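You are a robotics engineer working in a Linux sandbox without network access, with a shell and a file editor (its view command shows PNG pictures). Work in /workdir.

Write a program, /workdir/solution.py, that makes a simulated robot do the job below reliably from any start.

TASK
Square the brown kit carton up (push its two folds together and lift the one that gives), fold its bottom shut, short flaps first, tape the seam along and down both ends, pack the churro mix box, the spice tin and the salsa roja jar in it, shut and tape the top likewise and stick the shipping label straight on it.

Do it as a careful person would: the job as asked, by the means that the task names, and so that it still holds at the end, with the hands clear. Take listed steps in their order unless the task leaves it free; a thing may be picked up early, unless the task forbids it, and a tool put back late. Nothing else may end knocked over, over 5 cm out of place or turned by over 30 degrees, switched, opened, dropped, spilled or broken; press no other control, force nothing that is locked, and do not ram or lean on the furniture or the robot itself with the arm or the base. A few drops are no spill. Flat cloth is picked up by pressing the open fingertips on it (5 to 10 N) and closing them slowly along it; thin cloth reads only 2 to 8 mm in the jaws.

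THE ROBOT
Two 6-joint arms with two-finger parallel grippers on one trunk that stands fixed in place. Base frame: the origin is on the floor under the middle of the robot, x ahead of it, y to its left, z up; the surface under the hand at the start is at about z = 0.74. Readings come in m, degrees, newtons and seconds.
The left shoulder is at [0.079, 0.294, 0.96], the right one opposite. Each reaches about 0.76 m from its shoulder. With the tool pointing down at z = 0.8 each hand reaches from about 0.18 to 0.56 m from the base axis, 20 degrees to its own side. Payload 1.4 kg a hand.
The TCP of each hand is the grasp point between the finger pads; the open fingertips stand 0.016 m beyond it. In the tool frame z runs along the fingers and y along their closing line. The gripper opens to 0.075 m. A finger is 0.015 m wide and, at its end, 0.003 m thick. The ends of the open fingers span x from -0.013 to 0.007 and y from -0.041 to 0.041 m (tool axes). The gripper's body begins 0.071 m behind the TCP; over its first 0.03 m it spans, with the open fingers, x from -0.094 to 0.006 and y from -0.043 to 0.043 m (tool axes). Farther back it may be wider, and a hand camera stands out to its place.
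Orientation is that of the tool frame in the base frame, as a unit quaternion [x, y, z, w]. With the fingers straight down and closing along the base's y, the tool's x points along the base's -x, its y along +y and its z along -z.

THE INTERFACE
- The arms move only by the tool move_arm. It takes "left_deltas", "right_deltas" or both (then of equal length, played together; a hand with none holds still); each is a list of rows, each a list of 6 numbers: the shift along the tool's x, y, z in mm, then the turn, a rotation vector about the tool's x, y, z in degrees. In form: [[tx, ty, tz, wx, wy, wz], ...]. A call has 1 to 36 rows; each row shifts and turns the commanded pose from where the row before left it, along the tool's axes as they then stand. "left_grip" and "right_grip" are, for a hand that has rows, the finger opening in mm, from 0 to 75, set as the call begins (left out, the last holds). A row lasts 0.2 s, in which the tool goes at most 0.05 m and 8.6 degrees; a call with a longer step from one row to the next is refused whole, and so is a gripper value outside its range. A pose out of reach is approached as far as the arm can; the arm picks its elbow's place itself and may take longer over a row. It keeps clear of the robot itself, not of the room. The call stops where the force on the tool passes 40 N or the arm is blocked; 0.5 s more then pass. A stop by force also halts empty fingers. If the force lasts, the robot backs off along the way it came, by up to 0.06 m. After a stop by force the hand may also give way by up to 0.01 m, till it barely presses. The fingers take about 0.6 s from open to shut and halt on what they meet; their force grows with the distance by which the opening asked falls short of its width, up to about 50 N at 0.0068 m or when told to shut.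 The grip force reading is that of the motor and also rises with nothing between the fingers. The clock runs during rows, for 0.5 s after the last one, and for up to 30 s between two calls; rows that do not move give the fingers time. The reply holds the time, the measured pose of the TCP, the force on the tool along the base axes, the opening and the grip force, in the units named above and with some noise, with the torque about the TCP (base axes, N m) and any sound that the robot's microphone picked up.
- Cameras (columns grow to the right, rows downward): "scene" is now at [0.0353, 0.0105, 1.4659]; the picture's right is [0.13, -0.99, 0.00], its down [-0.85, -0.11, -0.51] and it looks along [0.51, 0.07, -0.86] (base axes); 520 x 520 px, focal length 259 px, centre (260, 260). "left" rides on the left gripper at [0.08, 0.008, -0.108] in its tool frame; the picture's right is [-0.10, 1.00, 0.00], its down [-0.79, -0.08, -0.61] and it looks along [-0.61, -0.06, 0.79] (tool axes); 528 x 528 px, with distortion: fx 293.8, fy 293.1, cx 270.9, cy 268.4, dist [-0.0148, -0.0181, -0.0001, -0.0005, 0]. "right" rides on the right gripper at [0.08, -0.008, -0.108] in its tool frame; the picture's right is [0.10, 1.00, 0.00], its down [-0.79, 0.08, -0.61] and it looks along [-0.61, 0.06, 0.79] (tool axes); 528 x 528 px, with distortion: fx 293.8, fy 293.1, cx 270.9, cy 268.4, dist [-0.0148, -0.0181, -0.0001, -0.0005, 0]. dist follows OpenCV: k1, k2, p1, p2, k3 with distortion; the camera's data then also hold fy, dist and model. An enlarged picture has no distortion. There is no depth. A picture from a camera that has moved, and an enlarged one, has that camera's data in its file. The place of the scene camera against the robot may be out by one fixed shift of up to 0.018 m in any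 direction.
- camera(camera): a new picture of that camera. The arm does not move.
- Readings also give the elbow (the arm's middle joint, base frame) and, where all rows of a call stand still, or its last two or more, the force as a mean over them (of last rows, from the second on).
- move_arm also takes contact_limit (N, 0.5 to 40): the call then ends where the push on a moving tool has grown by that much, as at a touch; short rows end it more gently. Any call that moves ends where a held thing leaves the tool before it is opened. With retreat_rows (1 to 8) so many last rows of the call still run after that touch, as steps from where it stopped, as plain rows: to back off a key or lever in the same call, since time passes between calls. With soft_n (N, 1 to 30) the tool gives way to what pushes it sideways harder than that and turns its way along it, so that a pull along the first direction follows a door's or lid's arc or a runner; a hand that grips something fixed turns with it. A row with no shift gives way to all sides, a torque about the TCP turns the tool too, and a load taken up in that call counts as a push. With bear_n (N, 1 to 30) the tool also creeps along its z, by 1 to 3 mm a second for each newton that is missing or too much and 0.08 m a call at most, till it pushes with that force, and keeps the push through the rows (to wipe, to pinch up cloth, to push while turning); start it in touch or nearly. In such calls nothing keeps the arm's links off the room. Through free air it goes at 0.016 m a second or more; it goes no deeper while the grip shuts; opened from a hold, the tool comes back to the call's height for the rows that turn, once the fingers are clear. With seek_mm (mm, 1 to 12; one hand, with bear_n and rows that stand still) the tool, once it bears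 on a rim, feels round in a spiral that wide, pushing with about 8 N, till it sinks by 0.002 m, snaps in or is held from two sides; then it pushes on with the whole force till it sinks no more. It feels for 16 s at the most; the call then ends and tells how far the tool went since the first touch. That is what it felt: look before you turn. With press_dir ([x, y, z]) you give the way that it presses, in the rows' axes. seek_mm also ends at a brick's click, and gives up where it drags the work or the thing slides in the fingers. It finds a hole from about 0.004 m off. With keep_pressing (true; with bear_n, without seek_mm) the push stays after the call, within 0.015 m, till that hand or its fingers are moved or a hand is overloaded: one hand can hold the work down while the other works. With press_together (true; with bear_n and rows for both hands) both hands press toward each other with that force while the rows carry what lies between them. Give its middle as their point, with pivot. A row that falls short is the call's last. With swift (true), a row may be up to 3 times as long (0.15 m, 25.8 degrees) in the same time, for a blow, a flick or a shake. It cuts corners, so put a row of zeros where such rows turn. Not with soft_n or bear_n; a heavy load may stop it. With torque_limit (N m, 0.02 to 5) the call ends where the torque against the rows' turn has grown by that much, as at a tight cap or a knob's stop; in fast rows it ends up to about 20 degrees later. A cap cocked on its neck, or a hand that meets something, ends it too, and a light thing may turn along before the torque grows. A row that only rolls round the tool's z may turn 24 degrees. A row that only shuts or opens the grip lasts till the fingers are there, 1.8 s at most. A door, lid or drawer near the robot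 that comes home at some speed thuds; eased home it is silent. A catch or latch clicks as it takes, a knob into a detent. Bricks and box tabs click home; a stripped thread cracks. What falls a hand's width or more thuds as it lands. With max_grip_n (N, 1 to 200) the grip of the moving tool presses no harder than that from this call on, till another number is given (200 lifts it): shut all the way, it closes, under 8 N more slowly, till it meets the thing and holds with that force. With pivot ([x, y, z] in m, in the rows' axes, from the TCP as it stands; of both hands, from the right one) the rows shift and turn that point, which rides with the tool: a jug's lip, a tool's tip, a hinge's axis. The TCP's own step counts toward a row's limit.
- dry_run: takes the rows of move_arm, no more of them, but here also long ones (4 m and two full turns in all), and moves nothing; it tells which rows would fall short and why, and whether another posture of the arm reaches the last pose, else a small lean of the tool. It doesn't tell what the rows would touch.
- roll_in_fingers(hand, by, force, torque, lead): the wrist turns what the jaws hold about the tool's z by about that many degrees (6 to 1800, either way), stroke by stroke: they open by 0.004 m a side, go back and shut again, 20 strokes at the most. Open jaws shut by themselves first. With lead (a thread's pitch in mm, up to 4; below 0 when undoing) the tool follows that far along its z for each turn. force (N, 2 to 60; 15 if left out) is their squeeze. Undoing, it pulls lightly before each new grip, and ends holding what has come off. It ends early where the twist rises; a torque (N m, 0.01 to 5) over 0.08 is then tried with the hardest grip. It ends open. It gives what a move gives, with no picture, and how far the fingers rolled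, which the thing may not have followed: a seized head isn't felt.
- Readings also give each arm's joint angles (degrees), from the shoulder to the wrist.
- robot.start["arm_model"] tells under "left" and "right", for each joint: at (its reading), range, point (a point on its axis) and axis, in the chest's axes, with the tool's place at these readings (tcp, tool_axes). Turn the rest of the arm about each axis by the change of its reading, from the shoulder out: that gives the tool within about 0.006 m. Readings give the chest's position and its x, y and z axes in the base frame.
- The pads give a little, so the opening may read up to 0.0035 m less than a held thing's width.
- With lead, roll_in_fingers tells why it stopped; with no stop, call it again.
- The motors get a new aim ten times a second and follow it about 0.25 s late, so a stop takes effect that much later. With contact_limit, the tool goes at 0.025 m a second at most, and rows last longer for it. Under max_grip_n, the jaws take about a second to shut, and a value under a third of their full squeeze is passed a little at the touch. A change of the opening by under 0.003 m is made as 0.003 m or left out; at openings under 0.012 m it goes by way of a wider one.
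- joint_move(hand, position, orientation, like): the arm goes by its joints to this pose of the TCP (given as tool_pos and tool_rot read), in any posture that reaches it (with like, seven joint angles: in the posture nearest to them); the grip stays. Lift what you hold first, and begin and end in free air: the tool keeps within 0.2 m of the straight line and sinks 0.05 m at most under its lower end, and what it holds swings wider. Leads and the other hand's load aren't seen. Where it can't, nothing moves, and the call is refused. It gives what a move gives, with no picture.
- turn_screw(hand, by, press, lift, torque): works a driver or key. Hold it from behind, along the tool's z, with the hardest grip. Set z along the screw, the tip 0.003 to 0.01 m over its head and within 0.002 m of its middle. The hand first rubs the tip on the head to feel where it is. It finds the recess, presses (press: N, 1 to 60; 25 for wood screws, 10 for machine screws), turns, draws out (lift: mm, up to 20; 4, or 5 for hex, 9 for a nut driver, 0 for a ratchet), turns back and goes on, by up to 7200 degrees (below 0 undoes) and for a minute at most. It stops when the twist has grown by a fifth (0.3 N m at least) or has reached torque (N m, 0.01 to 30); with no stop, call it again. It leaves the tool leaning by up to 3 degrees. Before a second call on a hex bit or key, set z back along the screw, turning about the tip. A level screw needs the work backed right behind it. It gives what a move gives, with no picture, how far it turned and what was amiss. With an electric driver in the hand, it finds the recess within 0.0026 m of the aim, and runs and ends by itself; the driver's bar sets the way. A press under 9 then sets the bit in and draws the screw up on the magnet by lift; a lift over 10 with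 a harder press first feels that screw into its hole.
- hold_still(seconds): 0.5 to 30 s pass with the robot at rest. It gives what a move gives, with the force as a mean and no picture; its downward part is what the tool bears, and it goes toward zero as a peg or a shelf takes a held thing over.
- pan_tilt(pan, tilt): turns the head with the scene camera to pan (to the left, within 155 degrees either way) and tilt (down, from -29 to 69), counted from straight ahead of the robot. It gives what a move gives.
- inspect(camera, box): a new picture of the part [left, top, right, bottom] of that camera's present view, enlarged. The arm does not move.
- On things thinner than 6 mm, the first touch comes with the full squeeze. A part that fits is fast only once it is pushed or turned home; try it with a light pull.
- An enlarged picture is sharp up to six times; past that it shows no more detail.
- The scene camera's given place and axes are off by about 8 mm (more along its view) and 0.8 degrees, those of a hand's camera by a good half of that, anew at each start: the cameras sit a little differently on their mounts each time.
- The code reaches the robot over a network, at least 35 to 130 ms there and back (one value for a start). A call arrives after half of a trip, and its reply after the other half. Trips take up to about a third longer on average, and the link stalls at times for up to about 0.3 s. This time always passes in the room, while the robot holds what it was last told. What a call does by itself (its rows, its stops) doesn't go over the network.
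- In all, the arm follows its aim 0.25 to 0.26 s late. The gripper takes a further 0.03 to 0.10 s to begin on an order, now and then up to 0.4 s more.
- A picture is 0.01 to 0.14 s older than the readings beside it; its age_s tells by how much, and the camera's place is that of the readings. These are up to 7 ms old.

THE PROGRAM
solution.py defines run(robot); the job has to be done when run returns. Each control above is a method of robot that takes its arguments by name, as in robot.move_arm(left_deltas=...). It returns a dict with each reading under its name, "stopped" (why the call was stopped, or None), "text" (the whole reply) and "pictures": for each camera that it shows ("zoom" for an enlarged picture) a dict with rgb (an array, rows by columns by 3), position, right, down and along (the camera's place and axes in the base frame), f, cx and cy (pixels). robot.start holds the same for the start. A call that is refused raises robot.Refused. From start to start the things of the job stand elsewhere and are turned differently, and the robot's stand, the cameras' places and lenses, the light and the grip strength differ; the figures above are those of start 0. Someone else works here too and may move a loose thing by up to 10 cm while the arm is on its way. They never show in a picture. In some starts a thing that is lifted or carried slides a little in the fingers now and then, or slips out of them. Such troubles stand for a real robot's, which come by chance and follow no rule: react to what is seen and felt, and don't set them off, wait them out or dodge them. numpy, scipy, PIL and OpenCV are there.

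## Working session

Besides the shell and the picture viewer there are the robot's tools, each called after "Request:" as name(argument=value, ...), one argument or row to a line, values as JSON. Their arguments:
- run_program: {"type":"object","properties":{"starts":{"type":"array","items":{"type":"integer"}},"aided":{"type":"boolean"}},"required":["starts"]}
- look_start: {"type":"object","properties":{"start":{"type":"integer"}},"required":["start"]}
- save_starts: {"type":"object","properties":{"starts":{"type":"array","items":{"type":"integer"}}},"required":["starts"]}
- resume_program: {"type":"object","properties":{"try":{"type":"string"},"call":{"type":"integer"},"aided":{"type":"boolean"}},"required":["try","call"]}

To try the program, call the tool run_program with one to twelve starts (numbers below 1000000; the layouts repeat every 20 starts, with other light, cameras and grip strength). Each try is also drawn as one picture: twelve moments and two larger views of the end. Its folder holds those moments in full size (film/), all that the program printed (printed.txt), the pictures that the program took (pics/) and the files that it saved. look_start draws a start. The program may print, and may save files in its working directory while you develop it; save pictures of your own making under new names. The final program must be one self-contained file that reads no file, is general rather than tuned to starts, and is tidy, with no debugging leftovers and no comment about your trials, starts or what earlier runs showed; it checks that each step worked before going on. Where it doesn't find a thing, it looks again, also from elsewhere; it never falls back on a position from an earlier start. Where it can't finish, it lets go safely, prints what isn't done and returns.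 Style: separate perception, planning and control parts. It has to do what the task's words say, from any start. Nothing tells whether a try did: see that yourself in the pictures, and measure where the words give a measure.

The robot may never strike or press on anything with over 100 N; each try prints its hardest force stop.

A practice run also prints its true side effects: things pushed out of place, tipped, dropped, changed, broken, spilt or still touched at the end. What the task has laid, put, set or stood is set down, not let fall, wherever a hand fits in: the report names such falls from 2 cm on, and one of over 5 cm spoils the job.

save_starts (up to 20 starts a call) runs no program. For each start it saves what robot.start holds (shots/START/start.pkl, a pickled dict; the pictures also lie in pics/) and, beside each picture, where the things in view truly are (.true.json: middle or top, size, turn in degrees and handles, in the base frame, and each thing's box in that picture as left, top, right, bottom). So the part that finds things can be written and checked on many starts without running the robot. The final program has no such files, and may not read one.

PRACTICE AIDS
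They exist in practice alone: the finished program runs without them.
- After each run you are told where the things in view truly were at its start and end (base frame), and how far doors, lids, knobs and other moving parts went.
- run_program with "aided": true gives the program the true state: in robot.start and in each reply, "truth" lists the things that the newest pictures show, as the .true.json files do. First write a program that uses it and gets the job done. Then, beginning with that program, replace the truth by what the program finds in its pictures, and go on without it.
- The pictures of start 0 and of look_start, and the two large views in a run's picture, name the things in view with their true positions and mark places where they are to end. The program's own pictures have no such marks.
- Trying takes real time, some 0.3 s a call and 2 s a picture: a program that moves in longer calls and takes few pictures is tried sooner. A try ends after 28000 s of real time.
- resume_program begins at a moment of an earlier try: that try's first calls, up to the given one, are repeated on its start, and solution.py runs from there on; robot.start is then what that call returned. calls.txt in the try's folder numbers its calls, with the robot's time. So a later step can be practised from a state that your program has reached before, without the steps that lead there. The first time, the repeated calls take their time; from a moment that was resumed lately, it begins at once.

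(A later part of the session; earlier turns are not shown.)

```bash
cd /workdir; ls; wc -l src/*.py
```

```text
build.sh
dd
dev
dry.py
lg
lib
m.png
m2.png
mk.sh
mont.py
pics
runs
shots
solution.py
src
start0
t0.py
tr
   118 src/00_geometry.py
   115 src/10_arm.py
   122 src/20_things.py
   289 src/30_vision.py
   119 src/35_find.py
   114 src/40_calibration.py
   172 src/50_room.py
   126 src/52_handling.py
   401 src/54_carton.py
   125 src/56_packing.py
    82 src/58_places.py
   252 src/60_rig.py
   208 src/70_bench.py
    60 src/75_roller.py
   551 src/80_job.py
    16 src/90_run.py
  2870 total
```

```bash
cd /workdir; cat src/80_job.py
```

```text
# ======================================================================================
# Control: the steps of the job
# ======================================================================================

PINNING = 19.  # the force that holds flaps down and the carton in its place


def in_step(steps):
    """From a list of aims for both hands to a list for each hand."""
    return {hand: [step[hand] for step in steps] for hand in HANDS}


def outer_tip(T, push, width):
    """The fingertip that trails when the hand at this pose pushes that way."""
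    return fingertip(width, -np.sign(T[:3, 1] @ push) * (width > 0))


def effort(goals, start, turning=1 / 300):
    """A cost for carrying a thing from its start to each goal."""
    turns = wrap(np.degrees(np.arctan2(goals[:, 1, 0], goals[:, 0, 0])) - azimuth(start[:3, 0]))
    return 2 * np.linalg.norm(goals[:, :3, 3] - start[:3, 3], axis=1) + turning * np.abs(turns)


class Job(Bench):
    def __init__(self, robot):
        super().__init__(robot)
        self.places = None
        self.creased = False  # whether the upper short flaps stay level

    def fixtures(self):
        return self.room.without("carton", GUN, *GOODS)

    def weight(self):
        return CARTON_WEIGHT + sum(WEIGHTS[name] for name in self.packed)

    # ---- making room ----

    def parking(self, name, swept):
        """Places for one of the goods outside the swept part; best are those that will do until it is packed."""
        start, packing = self.poses[name], Carton(self.places.packing, ON_BOTTOM)
        goals = free_places(name, start[:2, 3], self.table, self.room.without(name, "table"), swept)
        costs = effort(goals, start) - 4 * goals[:, 1, 3] + 2 * (self.places.late.room(name, goals) < .012)
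        best = np.argsort(costs)[:400]
        goals, costs = goals[best], costs[best]
        if len(goals):
            solids = self.room.without(name, "carton") + sheets(packing.faces())
            picks = packing_picks(name, goals, *plan_packing_grasps(packing, name, []), solids).max((1, 2))
            costs = costs - np.clip(picks, -.5, 1.2)
        return goals, costs

    def clear(self, swept):
        """Moves the goods out of the swept part of the table, in whichever order works, and the gun if need be."""
        failure = None
        for name in 2 * sorted(set(GOODS) - set(self.packed), key=lambda name: -self.poses[name][1, 3]):
            if swept.room(name, self.poses[name]) < .004:
                try:
                    plan_transfer(name, self.poses[name], *self.parking(name, swept), self.room.without(name))
                except Failure as error:
                    failure = error
                    continue
                self.carry(name, lambda: self.parking(name, swept))
        if any(swept.room(name, self.poses[name]) < -.012 for name in set(GOODS) - set(self.packed)):
            raise failure or Failure("the goods are in the way")
        if swept.hits(GUN, self.poses[GUN]):
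            self.move_gun(swept)

    def handiness(self, poses):
        """The merit of taking the gun with the grasp for taping, at each of these poses."""
        solids = self.room.without(GUN, "carton") + sheets(Carton(self.places.taping, ON_FLAPS).faces())
        return handling(RIGHT, poses, TAPING_GRASP[None], solids)[:, 0]

    def move_gun(self, swept):
        """Lays the gun clear of the swept part, and handy for taping if it can."""
        def choose():
            goals = free_places(GUN, self.poses[GUN][:2, 3], self.table, self.room.without(GUN, "table"), swept, .35)
            handy, room = self.handiness(goals), self.places.late.room(GUN, goals)
            return goals, effort(goals, self.poses[GUN]) + 1.5 * (handy < .4) - np.clip(handy, -2, .8) / 2 - 15 * np.minimum(room, .02)

        self.carry(GUN, choose, [RIGHT])

    def stage_gun(self):
        for _ in range(2):
            if self.handiness(self.poses[GUN][None])[0] < .15:
                self.move_gun(Swept(cartons=[self.carton, Carton(self.places.taping, ON_FLAPS)]))

    def return_gun(self):
        """Lays the gun where it was taken from, by way of another place if no one grasp suits both."""
        def choose():
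            shifts = np.array(list(itertools.product((-.012, 0, .012), (-.012, 0, .012), (-6, 0, 6))))
            goals = [resting(GUN, *(place_of(home) + shift)) for shift in shifts]
            stops = free_places(GUN, home[:2, 3], self.table, self.room.without(GUN, "table"), Swept(), .15)
            return np.array([*goals, *stops]), np.r_[np.abs(shifts) @ [15, 15, .03], 4 + 5 * effort(stops, home)]

        home = self.homes.get(GUN)
        for _ in range(4):
            if home is None or all(gap(self.poses[GUN] @ pose(point), home @ pose(point))[0] < .03 for point in (0 * X, ROLL)):
                return
            self.carry(GUN, choose, [RIGHT])
        raise Failure("the tape gun is not back in its place")

    # ---- squaring ----

    def slide_flat(self, goal):
        """Draws the flat carton to the goal under the fingertips."""
        rig = self.rig
        strokes, width = planned(*plan_sliding(self.carton, goal, self.table, self.room.without("carton")), "reach the flat carton")
        self.rest(*set(HANDS) - set(strokes))
        rig.travel({hand: shifted(poses[0], .03 * Z) for hand, poses in strokes.items()}, dict.fromkeys(strokes, width))
        self.expect_carton()
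        for hand, poses in strokes.items():
            force = 5 * (.4 * unit(poses[-1][:3, 3] - poses[0][:3, 3]) - Z)
            strokes[hand] = [poses[0], Aim(poses[0], -5 * Z), *(Aim(T, force) for T in poses[1:]), poses[-1], shifted(poses[-1], .03 * Z)]
        rig.stroke(strokes, speed=.08)
        self.note_carton(goal)
        self.rest(*strokes)
        self.see_carton()

    def square_up(self):
        """Makes room, brings the flat carton within reach of both hands and squares it."""
        if self.carton.corner > 76:
            return
        if self.places is None or self.carton.corner < 12 and self.carton.off(self.places.flat) > .03 < self.carton.off(self.places.squaring):
            self.places = Places(self.carton.but(corner=FLAT), self.table, self.fixtures(), self.room.solids[GUN])
        places = self.places
        self.clear(places.early)
        for slides in range(4):
            (styles, score), = plan_squaring([self.carton.place], self.table, self.room.without("carton"))
            near = self.carton.off(places.squaring) < .025 + .01 * slides and abs(self.carton.place[2] - places.squaring[2]) < 4 + 2 * slides
            if score > places.squaring_score - .4 * (1 + slides) and near or self.carton.corner > 12 and score > 0:
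                return self.square(styles)
            self.slide_flat(Carton(places.squaring, corner=FLAT))
        raise Failure("the flat carton does not come to its place")

    def break_open(self, styles):
        """Feels for the table beside both folds, pushes the carton against the left fingertip and lifts the right fold."""
        rig, carton = self.rig, self.carton
        floors = dict.fromkeys(HANDS, 0.)

        def on_floor(*steps):
            return in_step([{hand: Aim(shifted(aim.T, floors[hand] * Z), aim.force, aim.at) for hand, aim in step.items()} for step in steps])

        rig.travel({hand: aim.T for hand, aim in skidding(carton, styles, .014, .04).items()}, {LEFT: 0, RIGHT: SKID})
        self.expect_carton()
        for _ in range(2):
            rig.stroke(on_floor(skidding(carton, styles, .014, 0, 0, 2.5)), speed=.08)
            floors = {hand: np.clip(floors[hand] - rig.lag(hand)[2], -.012, .012) for hand in HANDS}
        along = carton.ground[:3, 0]
        carton = carton.but(place=carton.place - (.014 + rig.lag(LEFT) @ along) * along)
        self.note_carton(carton)
        steps = [skidding(carton, styles, 0, 0, push, 2.5) for push in (0, 5, 8, 13)]
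        for step, up, push in zip(steps[2:], (.04, .05), (8, 13)):
            step[RIGHT] = fold_aim(carton, RIGHT, styles[RIGHT], .257, up, (-push, 0))
        rig.stroke(on_floor(*steps), speed=.04)

    def square(self, styles):
        """Raises the right fold and bends the corners past square until they stay so."""
        rig = self.rig
        if self.carton.corner < 12:
            self.break_open(styles)
            carton = self.carton
        else:
            carton = self.carton
            rig.travel({hand: aim.T for hand, aim in raising(carton, styles, carton.corner, 0, .02).items()}, {LEFT: 0, RIGHT: SKID})
            rig.stroke(in_step([raising(carton, styles, carton.corner, 0)]), speed=.06)
        rig.stroke(in_step([raising(carton, styles, max(corner, carton.corner), push) for corner, push in ((35, 13), (50, 9))]), speed=.06)
        if np.linalg.norm(np.subtract(*(apply(rig.tool(hand), FOLD_TIPS[hand]) for hand in HANDS))) > .35:
            raise Failure("the carton did not open")
        rig.stroke(in_step([raising(carton, styles, *step) for step in ((70, 5), (90, 3), (112, 3), (130, 3))]), speed=.08)
        rig.pause(5)
        steps = [raising(carton, styles, corner, 0, .018) for corner in (115, 95, 70)]
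        self.note_carton(Carton(carton.place))
        rig.stroke(in_step(steps + [{hand: backed(aim.T, .04) for hand, aim in steps[-1].items()}]), speed=.15)
        self.see_carton(*self.other_states())
        if self.carton.corner <= 76:
            raise Failure("the carton does not stay square")

    # ---- turning ----

    def turn(self, goal, angle):
        """Takes the carton by its ends, rolls it about its length and sets it down at the goal."""
        rig, start = self.rig, self.carton
        poses, lengthwise, width = planned(*plan_turning(start, goal, angle, self.room.without("carton")), "turn the carton")
        squeeze = SQUEEZE + len(self.packed)

        def aims(k, off=0., push=0., lift=0.):
            return {hand: Aim(shifted(poses[hand][k], -SIDE[hand] * off * lengthwise[k]), SIDE[hand] * push * lengthwise[k] + lift * Z)
                    for hand in HANDS}

        rig.travel({hand: aim.T for hand, aim in aims(0, .025).items()}, {LEFT: width, RIGHT: 0})
        self.expect_carton()
        rig.stroke(in_step([aims(0), aims(0, 0, squeeze)]), speed=.06)
        if abs((rig.lag(LEFT) - rig.lag(RIGHT)) @ lengthwise[0]) > .022:
            raise Failure("the hands did not meet the carton's ends")
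        rig.stroke(in_step([aims(k, 0, squeeze, self.weight() / 2) for k in range(1, len(lengthwise) - 1)] + [aims(-1, 0, squeeze)]), speed=.1)
        self.note_carton(goal)
        rig.stroke(in_step([aims(-1), aims(-1, .03)]), speed=.08)
        if not self.see_carton(*[start.but(place=goal.place)] * bool(angle)) or self.carton.stance != goal.stance:
            raise Failure("the carton did not turn")

    def lead(self, goal, plan, force):
        """Takes the carton by a flap and leads it to the goal, with a force for its weight or friction."""
        rig, start = self.rig, self.carton
        hand, (*poses, entry, exit) = planned(*plan, "take the carton by a flap")
        self.rest(OTHER[hand])
        rig.travel({hand: entry}, {hand: LEADING_GAP})
        self.expect_carton()
        rig.stroke({hand: poses[:1]})
        rig.grip({hand: 0}, max_grip_n=200)
        rig.stroke({hand: [*(Aim(T, force) for T in poses[1:-1]), poses[-1]]}, speed=.1)
        self.note_carton(goal)
        rig.grip({hand: LEADING_GAP})
        rig.stroke({hand: [exit]}, speed=.2)
        if not self.see_carton(*[start.but(place=goal.place)] * (start.stance != goal.stance)) or self.carton.stance != goal.stance:
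            raise Failure("the carton did not follow the hand")

    def shift(self, place, within=.02):
        """Slides the carton to a place, by a flap or else between both hands."""
        for tries in range(3):
            if self.carton.off(place) > within + .008 * tries:
                goal = self.carton.but(place=place)
                plan = plan_leading(self.carton, goal, self.room.without("carton"))
                if plan[1] > -9 or self.carton.loose:
                    self.lead(goal, plan, self.weight() / 2 * unit(goal.T[:3, 3] - self.carton.T[:3, 3]))
                else:
                    self.turn(goal, 0)

    def roll_up(self, handy):
        """Stands the lying carton on its far end, after sliding it to the handy place or near it if need be."""
        solids = self.room.without("carton")

        def score(place):
            goal = self.carton.but(place=place)
            leading = plan_leading(self.carton, goal, solids)[1] + .5 if goal.loose else 1
            return min(self.places.upright(goal, solids)[1], leading, 100 * clearance(surface_points(goal.faces()), .005, solids[1:]))

        if self.places.upright(self.carton, solids)[1] < -.3:
            self.shift(max(handy + np.array([(0, 0, 0), (.02, -.04, -5), (.04, -.08, -5), (.04, 0, 0)]), key=score), .012)
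        goal = self.places.upright(self.carton, solids)[0]
        self.lead(goal, plan_standing(self.carton, goal, solids), self.weight() * Z)

    def stand_up(self):
        """Stands the squared carton bottom up."""
        if self.carton.stance == LYING:
            self.square_up()
            self.roll_up(self.places.squaring + DRIFT)

    def turn_over(self):
        """Stands the carton on its taped bottom, in two quarter turns."""
        lying = Carton(self.places.turning, short=90, long=90)
        if self.carton.stance == ON_FLAPS:
            self.clear(self.places.turning_over_sweep(self.fixtures(), self.room.solids[GUN]))
            if plan_turning(self.carton, lying, -90, self.room.without("carton"))[1] < .1:
                self.shift(lying.place, .012)
            self.turn(lying, -90)
        if self.carton.stance == LYING:
            self.roll_up(lying.place)

    # ---- folding and taping ----

    def fold(self, hand, poses, pushes, force, backing=None):
        """Folds a flap step by step as it gives, and returns the force that this took; `backing` aims the other hand against that."""
        rig, k, steps = self.rig, 1, [(0, 0.)]
        tip = outer_tip(poses[0], pushes[0], rig.openings[hand])
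        for _ in range(len(poses) + 5):
            steps = steps + [(k, force)]
            paths = {hand: [Aim(poses[n], f * (pushes[n] - .15 * Z), tip) for n, f in steps]}
            if backing:
                paths[OTHER[hand]] = [backing(-f * pushes[n] * [1, 1, 0]) for n, f in steps]
            rig.stroke(paths, speed=.1)
            lacking = rig.lacking(hand, pushes[k])
            force = np.clip(force + max(.8 * lacking, .4 * lacking), 3, 14)
            k, steps = k + int(rig.lag(hand) @ pushes[k] < .009 or k == len(poses) - 1), []
            if k == len(poses):
                return force
        raise Failure("a flap does not give")

    def crease_short_flaps(self):
        """Folds the right short flap most of the way while the left hand backs the carton, then the left one."""
        rig = self.rig
        poses, pushes = planned(*plan_creasing(self.carton, self.room.without("carton")), "fold the short flaps")
        tips = {hand: outer_tip(poses[hand][0], pushes[hand][0], FOLDING_GAP) for hand in HANDS}
        rig.travel({hand: poses[hand][-2] for hand in HANDS}, dict.fromkeys(HANDS, FOLDING_GAP))
        self.expect_carton()
        rig.stroke({LEFT: poses[LEFT][:1], RIGHT: poses[RIGHT][2:3]})
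        self.note_carton(self.carton.but(short=CREASED))
        force = self.fold(RIGHT, poses[RIGHT][3:7], pushes[RIGHT][3:7], 4.5, lambda level: Aim(poses[LEFT][1], level, tips[LEFT]))

        def holding(level):
            return Aim(poses[RIGHT][6], level + max(.9 * force - level @ pushes[RIGHT][6], 0) / pushes[RIGHT][6][2] * Z, tips[RIGHT])

        rig.stroke({LEFT: poses[LEFT][:3][[1, 0, 2]], RIGHT: [holding(0 * Z)]})
        force = (force + self.fold(LEFT, poses[LEFT][3:7], pushes[LEFT][3:7], force, holding)) / 2
        rig.stroke({hand: [Aim(poses[hand][7], force * pushes[hand][7], tips[hand])] for hand in HANDS}, speed=.1, wait=1)
        rig.stroke({hand: poses[hand][[6, 5, 4, -1]] for hand in HANDS}, speed=.15)
        if not self.see_carton() or abs(self.carton.corner - 90) > 12:
            raise Failure("the carton went askew under its short flaps")

    def overbend_short_flaps(self, deepest):
        """Bends both short flaps far past level, since they spring back by two fifths."""
        rig = self.rig
        poses, pushes = planned(*plan_overbending(self.carton, deepest, self.room.without("carton")), "fold the short flaps")
        rig.travel({hand: poses[hand][0] for hand in HANDS}, dict.fromkeys(HANDS, 0))
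        self.expect_carton()
        rig.stroke({hand: [poses[hand][1], Aim(poses[hand][2], 1.5 * pushes[hand][2])] for hand in HANDS}, speed=.1)
        self.note_carton(self.carton.but(short=60))
        forces = np.full(2, 4.5)
        for k in (3, 4, 5, 6, 6):
            rig.stroke({hand: [Aim(poses[hand][k], force * pushes[hand][k])] for hand, force in zip(HANDS, forces)}, speed=.1)
            forces = np.clip(forces + [.8 * rig.lacking(hand, pushes[hand][k]) for hand in HANDS], 2, 9)
            forces = np.clip(forces, forces.mean() - .6, forces.mean() + .6)
        rig.pause(8)
        rig.stroke({hand: [*poses[hand][[5, 4, 3, 2, 1]], shifted(poses[hand][1], .04 * Z)] for hand in HANDS}, speed=.15)
        self.note_carton(self.carton.but(short=88))
        self.see_carton(self.carton.but(short=60))

    def fold_short_flaps(self):
        def score(place):
            carton, solids = self.carton.but(place=place), self.room.without("carton")
            return min(plan_creasing(carton, solids)[1], plan_overbending(carton, deepest, solids)[1])

        deepest = 148 if self.packed else 152
        if score(self.carton.place) < -.3:
            self.shift(max(self.places.folding, key=score))
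        if self.carton.short.min() < 15:
            self.crease_short_flaps()
        self.overbend_short_flaps(deepest)
        self.creased = self.carton.short.min() > 80
        if not self.creased:
            raise Failure("the short flaps do not stay down")

    def shut_long_flaps(self):
        """Folds the far long flap and pins it, then folds the near one; the left hand stays on both."""
        rig, across = self.rig, self.carton.lid[:3, 1]
        grip, poses, pushes, spreading = planned(*plan_long_flaps(self.carton, self.room.without("carton")), "shut the long flaps")
        *far, above = poses[RIGHT]
        rig.travel({LEFT: shifted(grip, .055 * Z), RIGHT: above}, {LEFT: GRIPPING_GAP, RIGHT: 0})
        self.expect_carton()
        rig.stroke({LEFT: [grip]})
        origin = rig.lag(LEFT)
        rig.grip({LEFT: .001}, max_grip_n=200)
        gripped, self.creased = rig.widths[LEFT] > .0015, False
        self.fold(RIGHT, far, pushes[RIGHT], 6.5, (lambda level: Aim(grip, level - 4 * Z)) if gripped else None)
        self.creased = True
        rig.stroke({LEFT: [grip], RIGHT: [Aim(far[-1], -PINNING * Z)]})
        drift = gripped * (origin - rig.lag(LEFT)) @ across * across
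        self.note_carton(self.carton.but(place=self.carton.place + drift, long=(50, self.carton.long[1])))
        *near, above = [shifted(T, drift) for T in poses[LEFT]]
        rig.grip({LEFT: .03})
        rig.stroke({LEFT: [shifted(grip, .055 * Z + drift)]}, speed=.15)
        rig.stroke({LEFT: [shifted(above, .03 * Z), above]}, speed=.2, turning=40, openings={LEFT: 0})
        self.fold(LEFT, near, pushes[LEFT], 6.5)
        self.note_carton(self.carton.but(long=50))
        spreading = [Aim(shifted(T, drift), -force * Z) for T, force in zip(spreading, (10, 11, 13, PINNING))]
        rig.stroke({LEFT: spreading[:2]})
        rig.stroke({LEFT: spreading[2:]}, openings={LEFT: HOLDING_GAP})
        rig.stroke({RIGHT: [far[-1], shifted(far[-1], .04 * Z)]}, speed=.15)
        if abs(rig.lag(LEFT)[2]) > .012 or abs(rig.lag(LEFT) @ across) > .022:
            raise Failure("the long flaps do not lie flat")
        self.note_carton(self.carton.but(short=90, long=90))

    def take_gun(self):
        for _ in range(3):
            self.stage_gun()
            try:
                if self.take(RIGHT, GUN, TAPING_GRASP):
                    return
            except Stopped:
                self.rig.loads[RIGHT] = None
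            self.find(GUN)
        raise Failure("the tape gun could not be picked up")

    def tape(self):
        """Runs one strip up the right wall, along the seam and down the left wall, and cuts it; true if it took."""
        rig = self.rig
        self.see_carton(self.carton.but(long=(50, 0)), self.carton.but(long=(90, 0)))
        if self.carton.long.min() < 75:
            raise Failure("the long flaps are not shut")
        roller, brink = Roller(rig, self.carton), END + BEND + .012
        rig.travel({RIGHT: roller.aim(-TAIL, FIRST_WALL, .035).T})
        for _ in range(3):
            roller.sight()
            roller.glide((-TAIL, FIRST_WALL, .012))
            if roller.stick(-TAIL, -brink, FIRST_WALL):
                break
            roller.glide((-brink, FIRST_WALL, .02), (-TAIL, FIRST_WALL, .035))
        else:
            raise Failure("the tape did not take on the right wall")
        roller.glide((-brink, FIRST_WALL), (-END - BEND, 110, .008), (-END - BEND / 2, 106, .012), (-END + .016, 100, .012))
        roller.bear(-END + .016, 100, rolling=False)
        roller.bear(-.065, 95)
        roller.bear(-.02, 92)
        self.lift_left()
        ran = [roller.bear(along, elevation) for along, elevation in ((.02, 68), (.06, 40), (END - .014, LAST_WALL))]
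        roller.glide((END - .014, LAST_WALL), (END + BEND / 2, LAST_WALL, .012), (brink, LAST_WALL, .012))
        hold = planned(*plan_taping(self.carton, self.room.without("carton")), "hold the carton against the roller")
        rig.travel({LEFT: shifted(hold, .03 * Z)}, {LEFT: 0})
        rig.stroke({LEFT: [hold, Aim(hold, -16 * Z)]})
        stuck = roller.stick(brink, TAIL, LAST_WALL)
        roller.glide((TAIL, LAST_WALL), (TAIL + .01, LAST_WALL, .008))
        self.lift_left()
        roller.glide((TAIL + .015, 40, .008), (TAIL + .015, 65, .02), (TAIL + .015, 65, .05))
        return any(ran) and stuck

    def lift_left(self):
        hold = self.rig.aims[LEFT].T
        self.rig.stroke({LEFT: [hold, shifted(hold, .04 * Z)]}, speed=.15)
        self.rest(LEFT)

    def seal(self):
        """Folds the upper end shut, short flaps first, and tapes it."""
        self.stage_gun()
        if not self.creased:
            self.fold_short_flaps()
        self.shift(self.places.taping, .025)
        self.shut_long_flaps()
        self.take_gun()
        taped = self.tape()
        self.put(RIGHT, self.poses[GUN])
        self.see_carton(self.carton.but(long=50))
        if not taped or self.carton.long.min() < 80:
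            raise Failure("the tape does not hold the flaps")
        self.creased = False

    # ---- packing and labelling ----

    def pick_for_packing(self, name, beside):
        """Picks one of the goods up with a grasp that leaves room in the carton, after laying it handier if need be."""
        grips, rooms = plan_packing_grasps(self.carton, name, beside)

        def handier():
            goals = free_places(name, self.poses[name][:2, 3], self.table, self.room.without(name, "table"), Swept(cartons=[self.carton]))
            goals = goals[np.argsort(effort(goals, self.poses[name]) - 4 * goals[:, 1, 3])[:600]]
            picks = packing_picks(name, goals, grips, rooms, self.room.without(name)).max((1, 2))
            return goals[picks > -9], effort(goals[picks > -9], self.poses[name]) - picks[picks > -9]

        for _ in range(4):
            scores = packing_picks(name, self.poses[name][None], grips, rooms, self.room.without(name))[0]
            side, k = np.unravel_index(scores.argmax(), scores.shape)
            if scores.max() <= -9:
                self.carry(name, handier)
            elif self.take(LEFT, name, symmetries(name)[side] @ grips[k]):
                self.rig.loads[LEFT].T = self.rig.loads[LEFT].T @ symmetries(name)[side]
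                return grips[k]
            else:
                self.find(name)
        raise Failure(f"the {name} could not be picked up")

    def pack(self, name):
        """Sets one of the goods down on the carton's floor."""
        rig = self.rig
        if name in self.packed:
            return
        if self.carton.off(self.places.packing) > .05 or roominess(self.carton) < roominess(self.carton.but(place=self.places.packing)) - .002:
            self.shift(self.places.packing, .012)
        self.rest(RIGHT)
        beside = [s for other, T in self.packed.items() for s in thing_solids(other, self.carton.ground @ T)]
        grip = self.pick_for_packing(name, beside)
        self.see_carton()
        way = plan_packing_way(self.carton, name, grip, beside)
        rig.travel({LEFT: way[-1]})
        self.expect_carton()
        for level, legs in ((5, way[5:4:-1]), (2, way[4:1:-1]), (0, way[1::-1])):
            rig.stroke({LEFT: legs}, speed=.09)
            if level == 2:
                rig.settle(LEFT)
            if rig.lag(LEFT)[2] < -.018:
                rig.stroke({LEFT: way[level + 1:]})
                raise Failure(f"the {name} does not go down into the carton")
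        if not rig.holds(LEFT):
            raise Failure(f"the {name} has slipped out of the fingers")
        self.packed[name] = resting_in(name, inv(self.carton.ground) @ rig.tool(LEFT) @ rig.loads[LEFT].T)
        rig.loads[LEFT] = None
        rig.grip({LEFT: gripped_width(name) + .012}, max_grip_n=200)
        rig.stroke({LEFT: way[1:]}, speed=.15)

    def stick_label(self):
        """Takes the label by its overhang, lays it along the seam and presses it on."""
        rig = self.rig

        def plan(carton):
            return plan_label(self.poses[LABEL], carton, self.room.without(LABEL, "carton"))

        if plan(self.carton)[1] < .35:
            self.shift(max(self.places.labelling, key=lambda place: plan(self.carton.but(place=place))[1]))
        self.rest(RIGHT)
        if not self.confirm(LABEL, [rig.view("scene", apply(self.poses[LABEL], CORNERS * .11))], self.poses[LABEL]):
            self.find(LABEL)
        pinch, held, spot, laying, taps = planned(*plan(self.carton), "stick the label on")
        rig.travel({LEFT: backed(self.poses[LABEL] @ pinch, .045)}, {LEFT: PINCH_GAP})
        pinch = self.poses[LABEL] @ pinch
        rig.settle(LEFT)
        rig.stroke({LEFT: [pinch]}, speed=.08)
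        rig.grip({LEFT: 0}, wait=.6)
        del self.room.solids[LABEL]
        rig.stroke({LEFT: [shifted(pinch, .015 * Z), shifted(pinch, .07 * Z)]}, speed=.06)
        rig.loads[LEFT] = Load(LABEL, held)
        rig.travel({LEFT: laying[0]})
        rig.stroke({LEFT: laying[1:]}, speed=.05)
        rig.loads[LEFT] = None
        rig.travel({RIGHT: shifted(taps[0], .03 * Z)}, {RIGHT: .04})
        rig.stroke({RIGHT: [taps[0], Aim(taps[0], -TAPPING * Z)]}, speed=.08)
        rig.grip({LEFT: .008})
        away = shifted(laying[-1], -.03 * spot[:3, 1])
        rig.stroke({LEFT: [away, shifted(away, .04 * Z)]}, speed=.05)
        self.rest(LEFT)
        for width in (.056, .016):
            rig.stroke({RIGHT: [shifted(rig.aims[RIGHT].T, .012 * Z)]}, openings={RIGHT: width})
            rig.stroke({RIGHT: [aim for T in taps for aim in (shifted(T, .01 * Z), T, Aim(T, -TAPPING * Z), Aim(T, -TAPPING * Z), shifted(T, .01 * Z))]})
            taps = taps[::-1]
        rig.stroke({RIGHT: [shifted(taps[0], .05 * Z)]})

    # ---- the whole job ----

    def other_states(self):
        """What else the carton may look like after a step that went amiss."""
        carton = self.carton
        if carton.stance == LYING and carton.loose:
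            return [carton.but(corner=corner) for corner in (FLAT, 25, 45, 65, 90)] + [Carton(carton.place, ON_FLAPS)]
        if carton.stance == LYING:
            return [Carton(carton.place, ON_BOTTOM), Carton(carton.place, ON_FLAPS, short=90, long=90)]
        states = [carton.but(short=short, long=long) for short, long in ((0, 0), (CREASED, 0), (60, 0), (90, 0), (90, (50, 0)), (90, 50), (90, 90))]
        if carton.loose:
            return states + [Carton(carton.place, corner=corner) for corner in (60, 90) if carton.short.max() < 20]
        return states + [Carton(carton.place, short=90, long=90)] * (not self.packed)

    def recover(self):
        self.let_go()
        if self.places:
            self.see_carton(*self.other_states())
        for name in sorted(self.lost):
            self.find(name)

    def attempt(self, step, *arguments):
        """Does a step, with a fresh look and a new beginning where it fails."""
        for left in (3, 2, 1, 0):
            try:
                if left < 3:
                    self.recover()
                return step(*arguments)
            except Failure:
                if not left:
                    raise

    def steps(self):
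        return [("finding the things", self.survey), ("squaring the carton", self.square_up),
                ("standing it bottom up", self.stand_up), ("shutting and taping its bottom", self.seal),
                ("turning it over", self.turn_over), *((f"packing the {name}", self.pack, name) for name in GOODS),
                ("shutting and taping its top", self.seal), ("sticking the label on", self.stick_label),
                ("putting the tape gun back", self.return_gun)]
```

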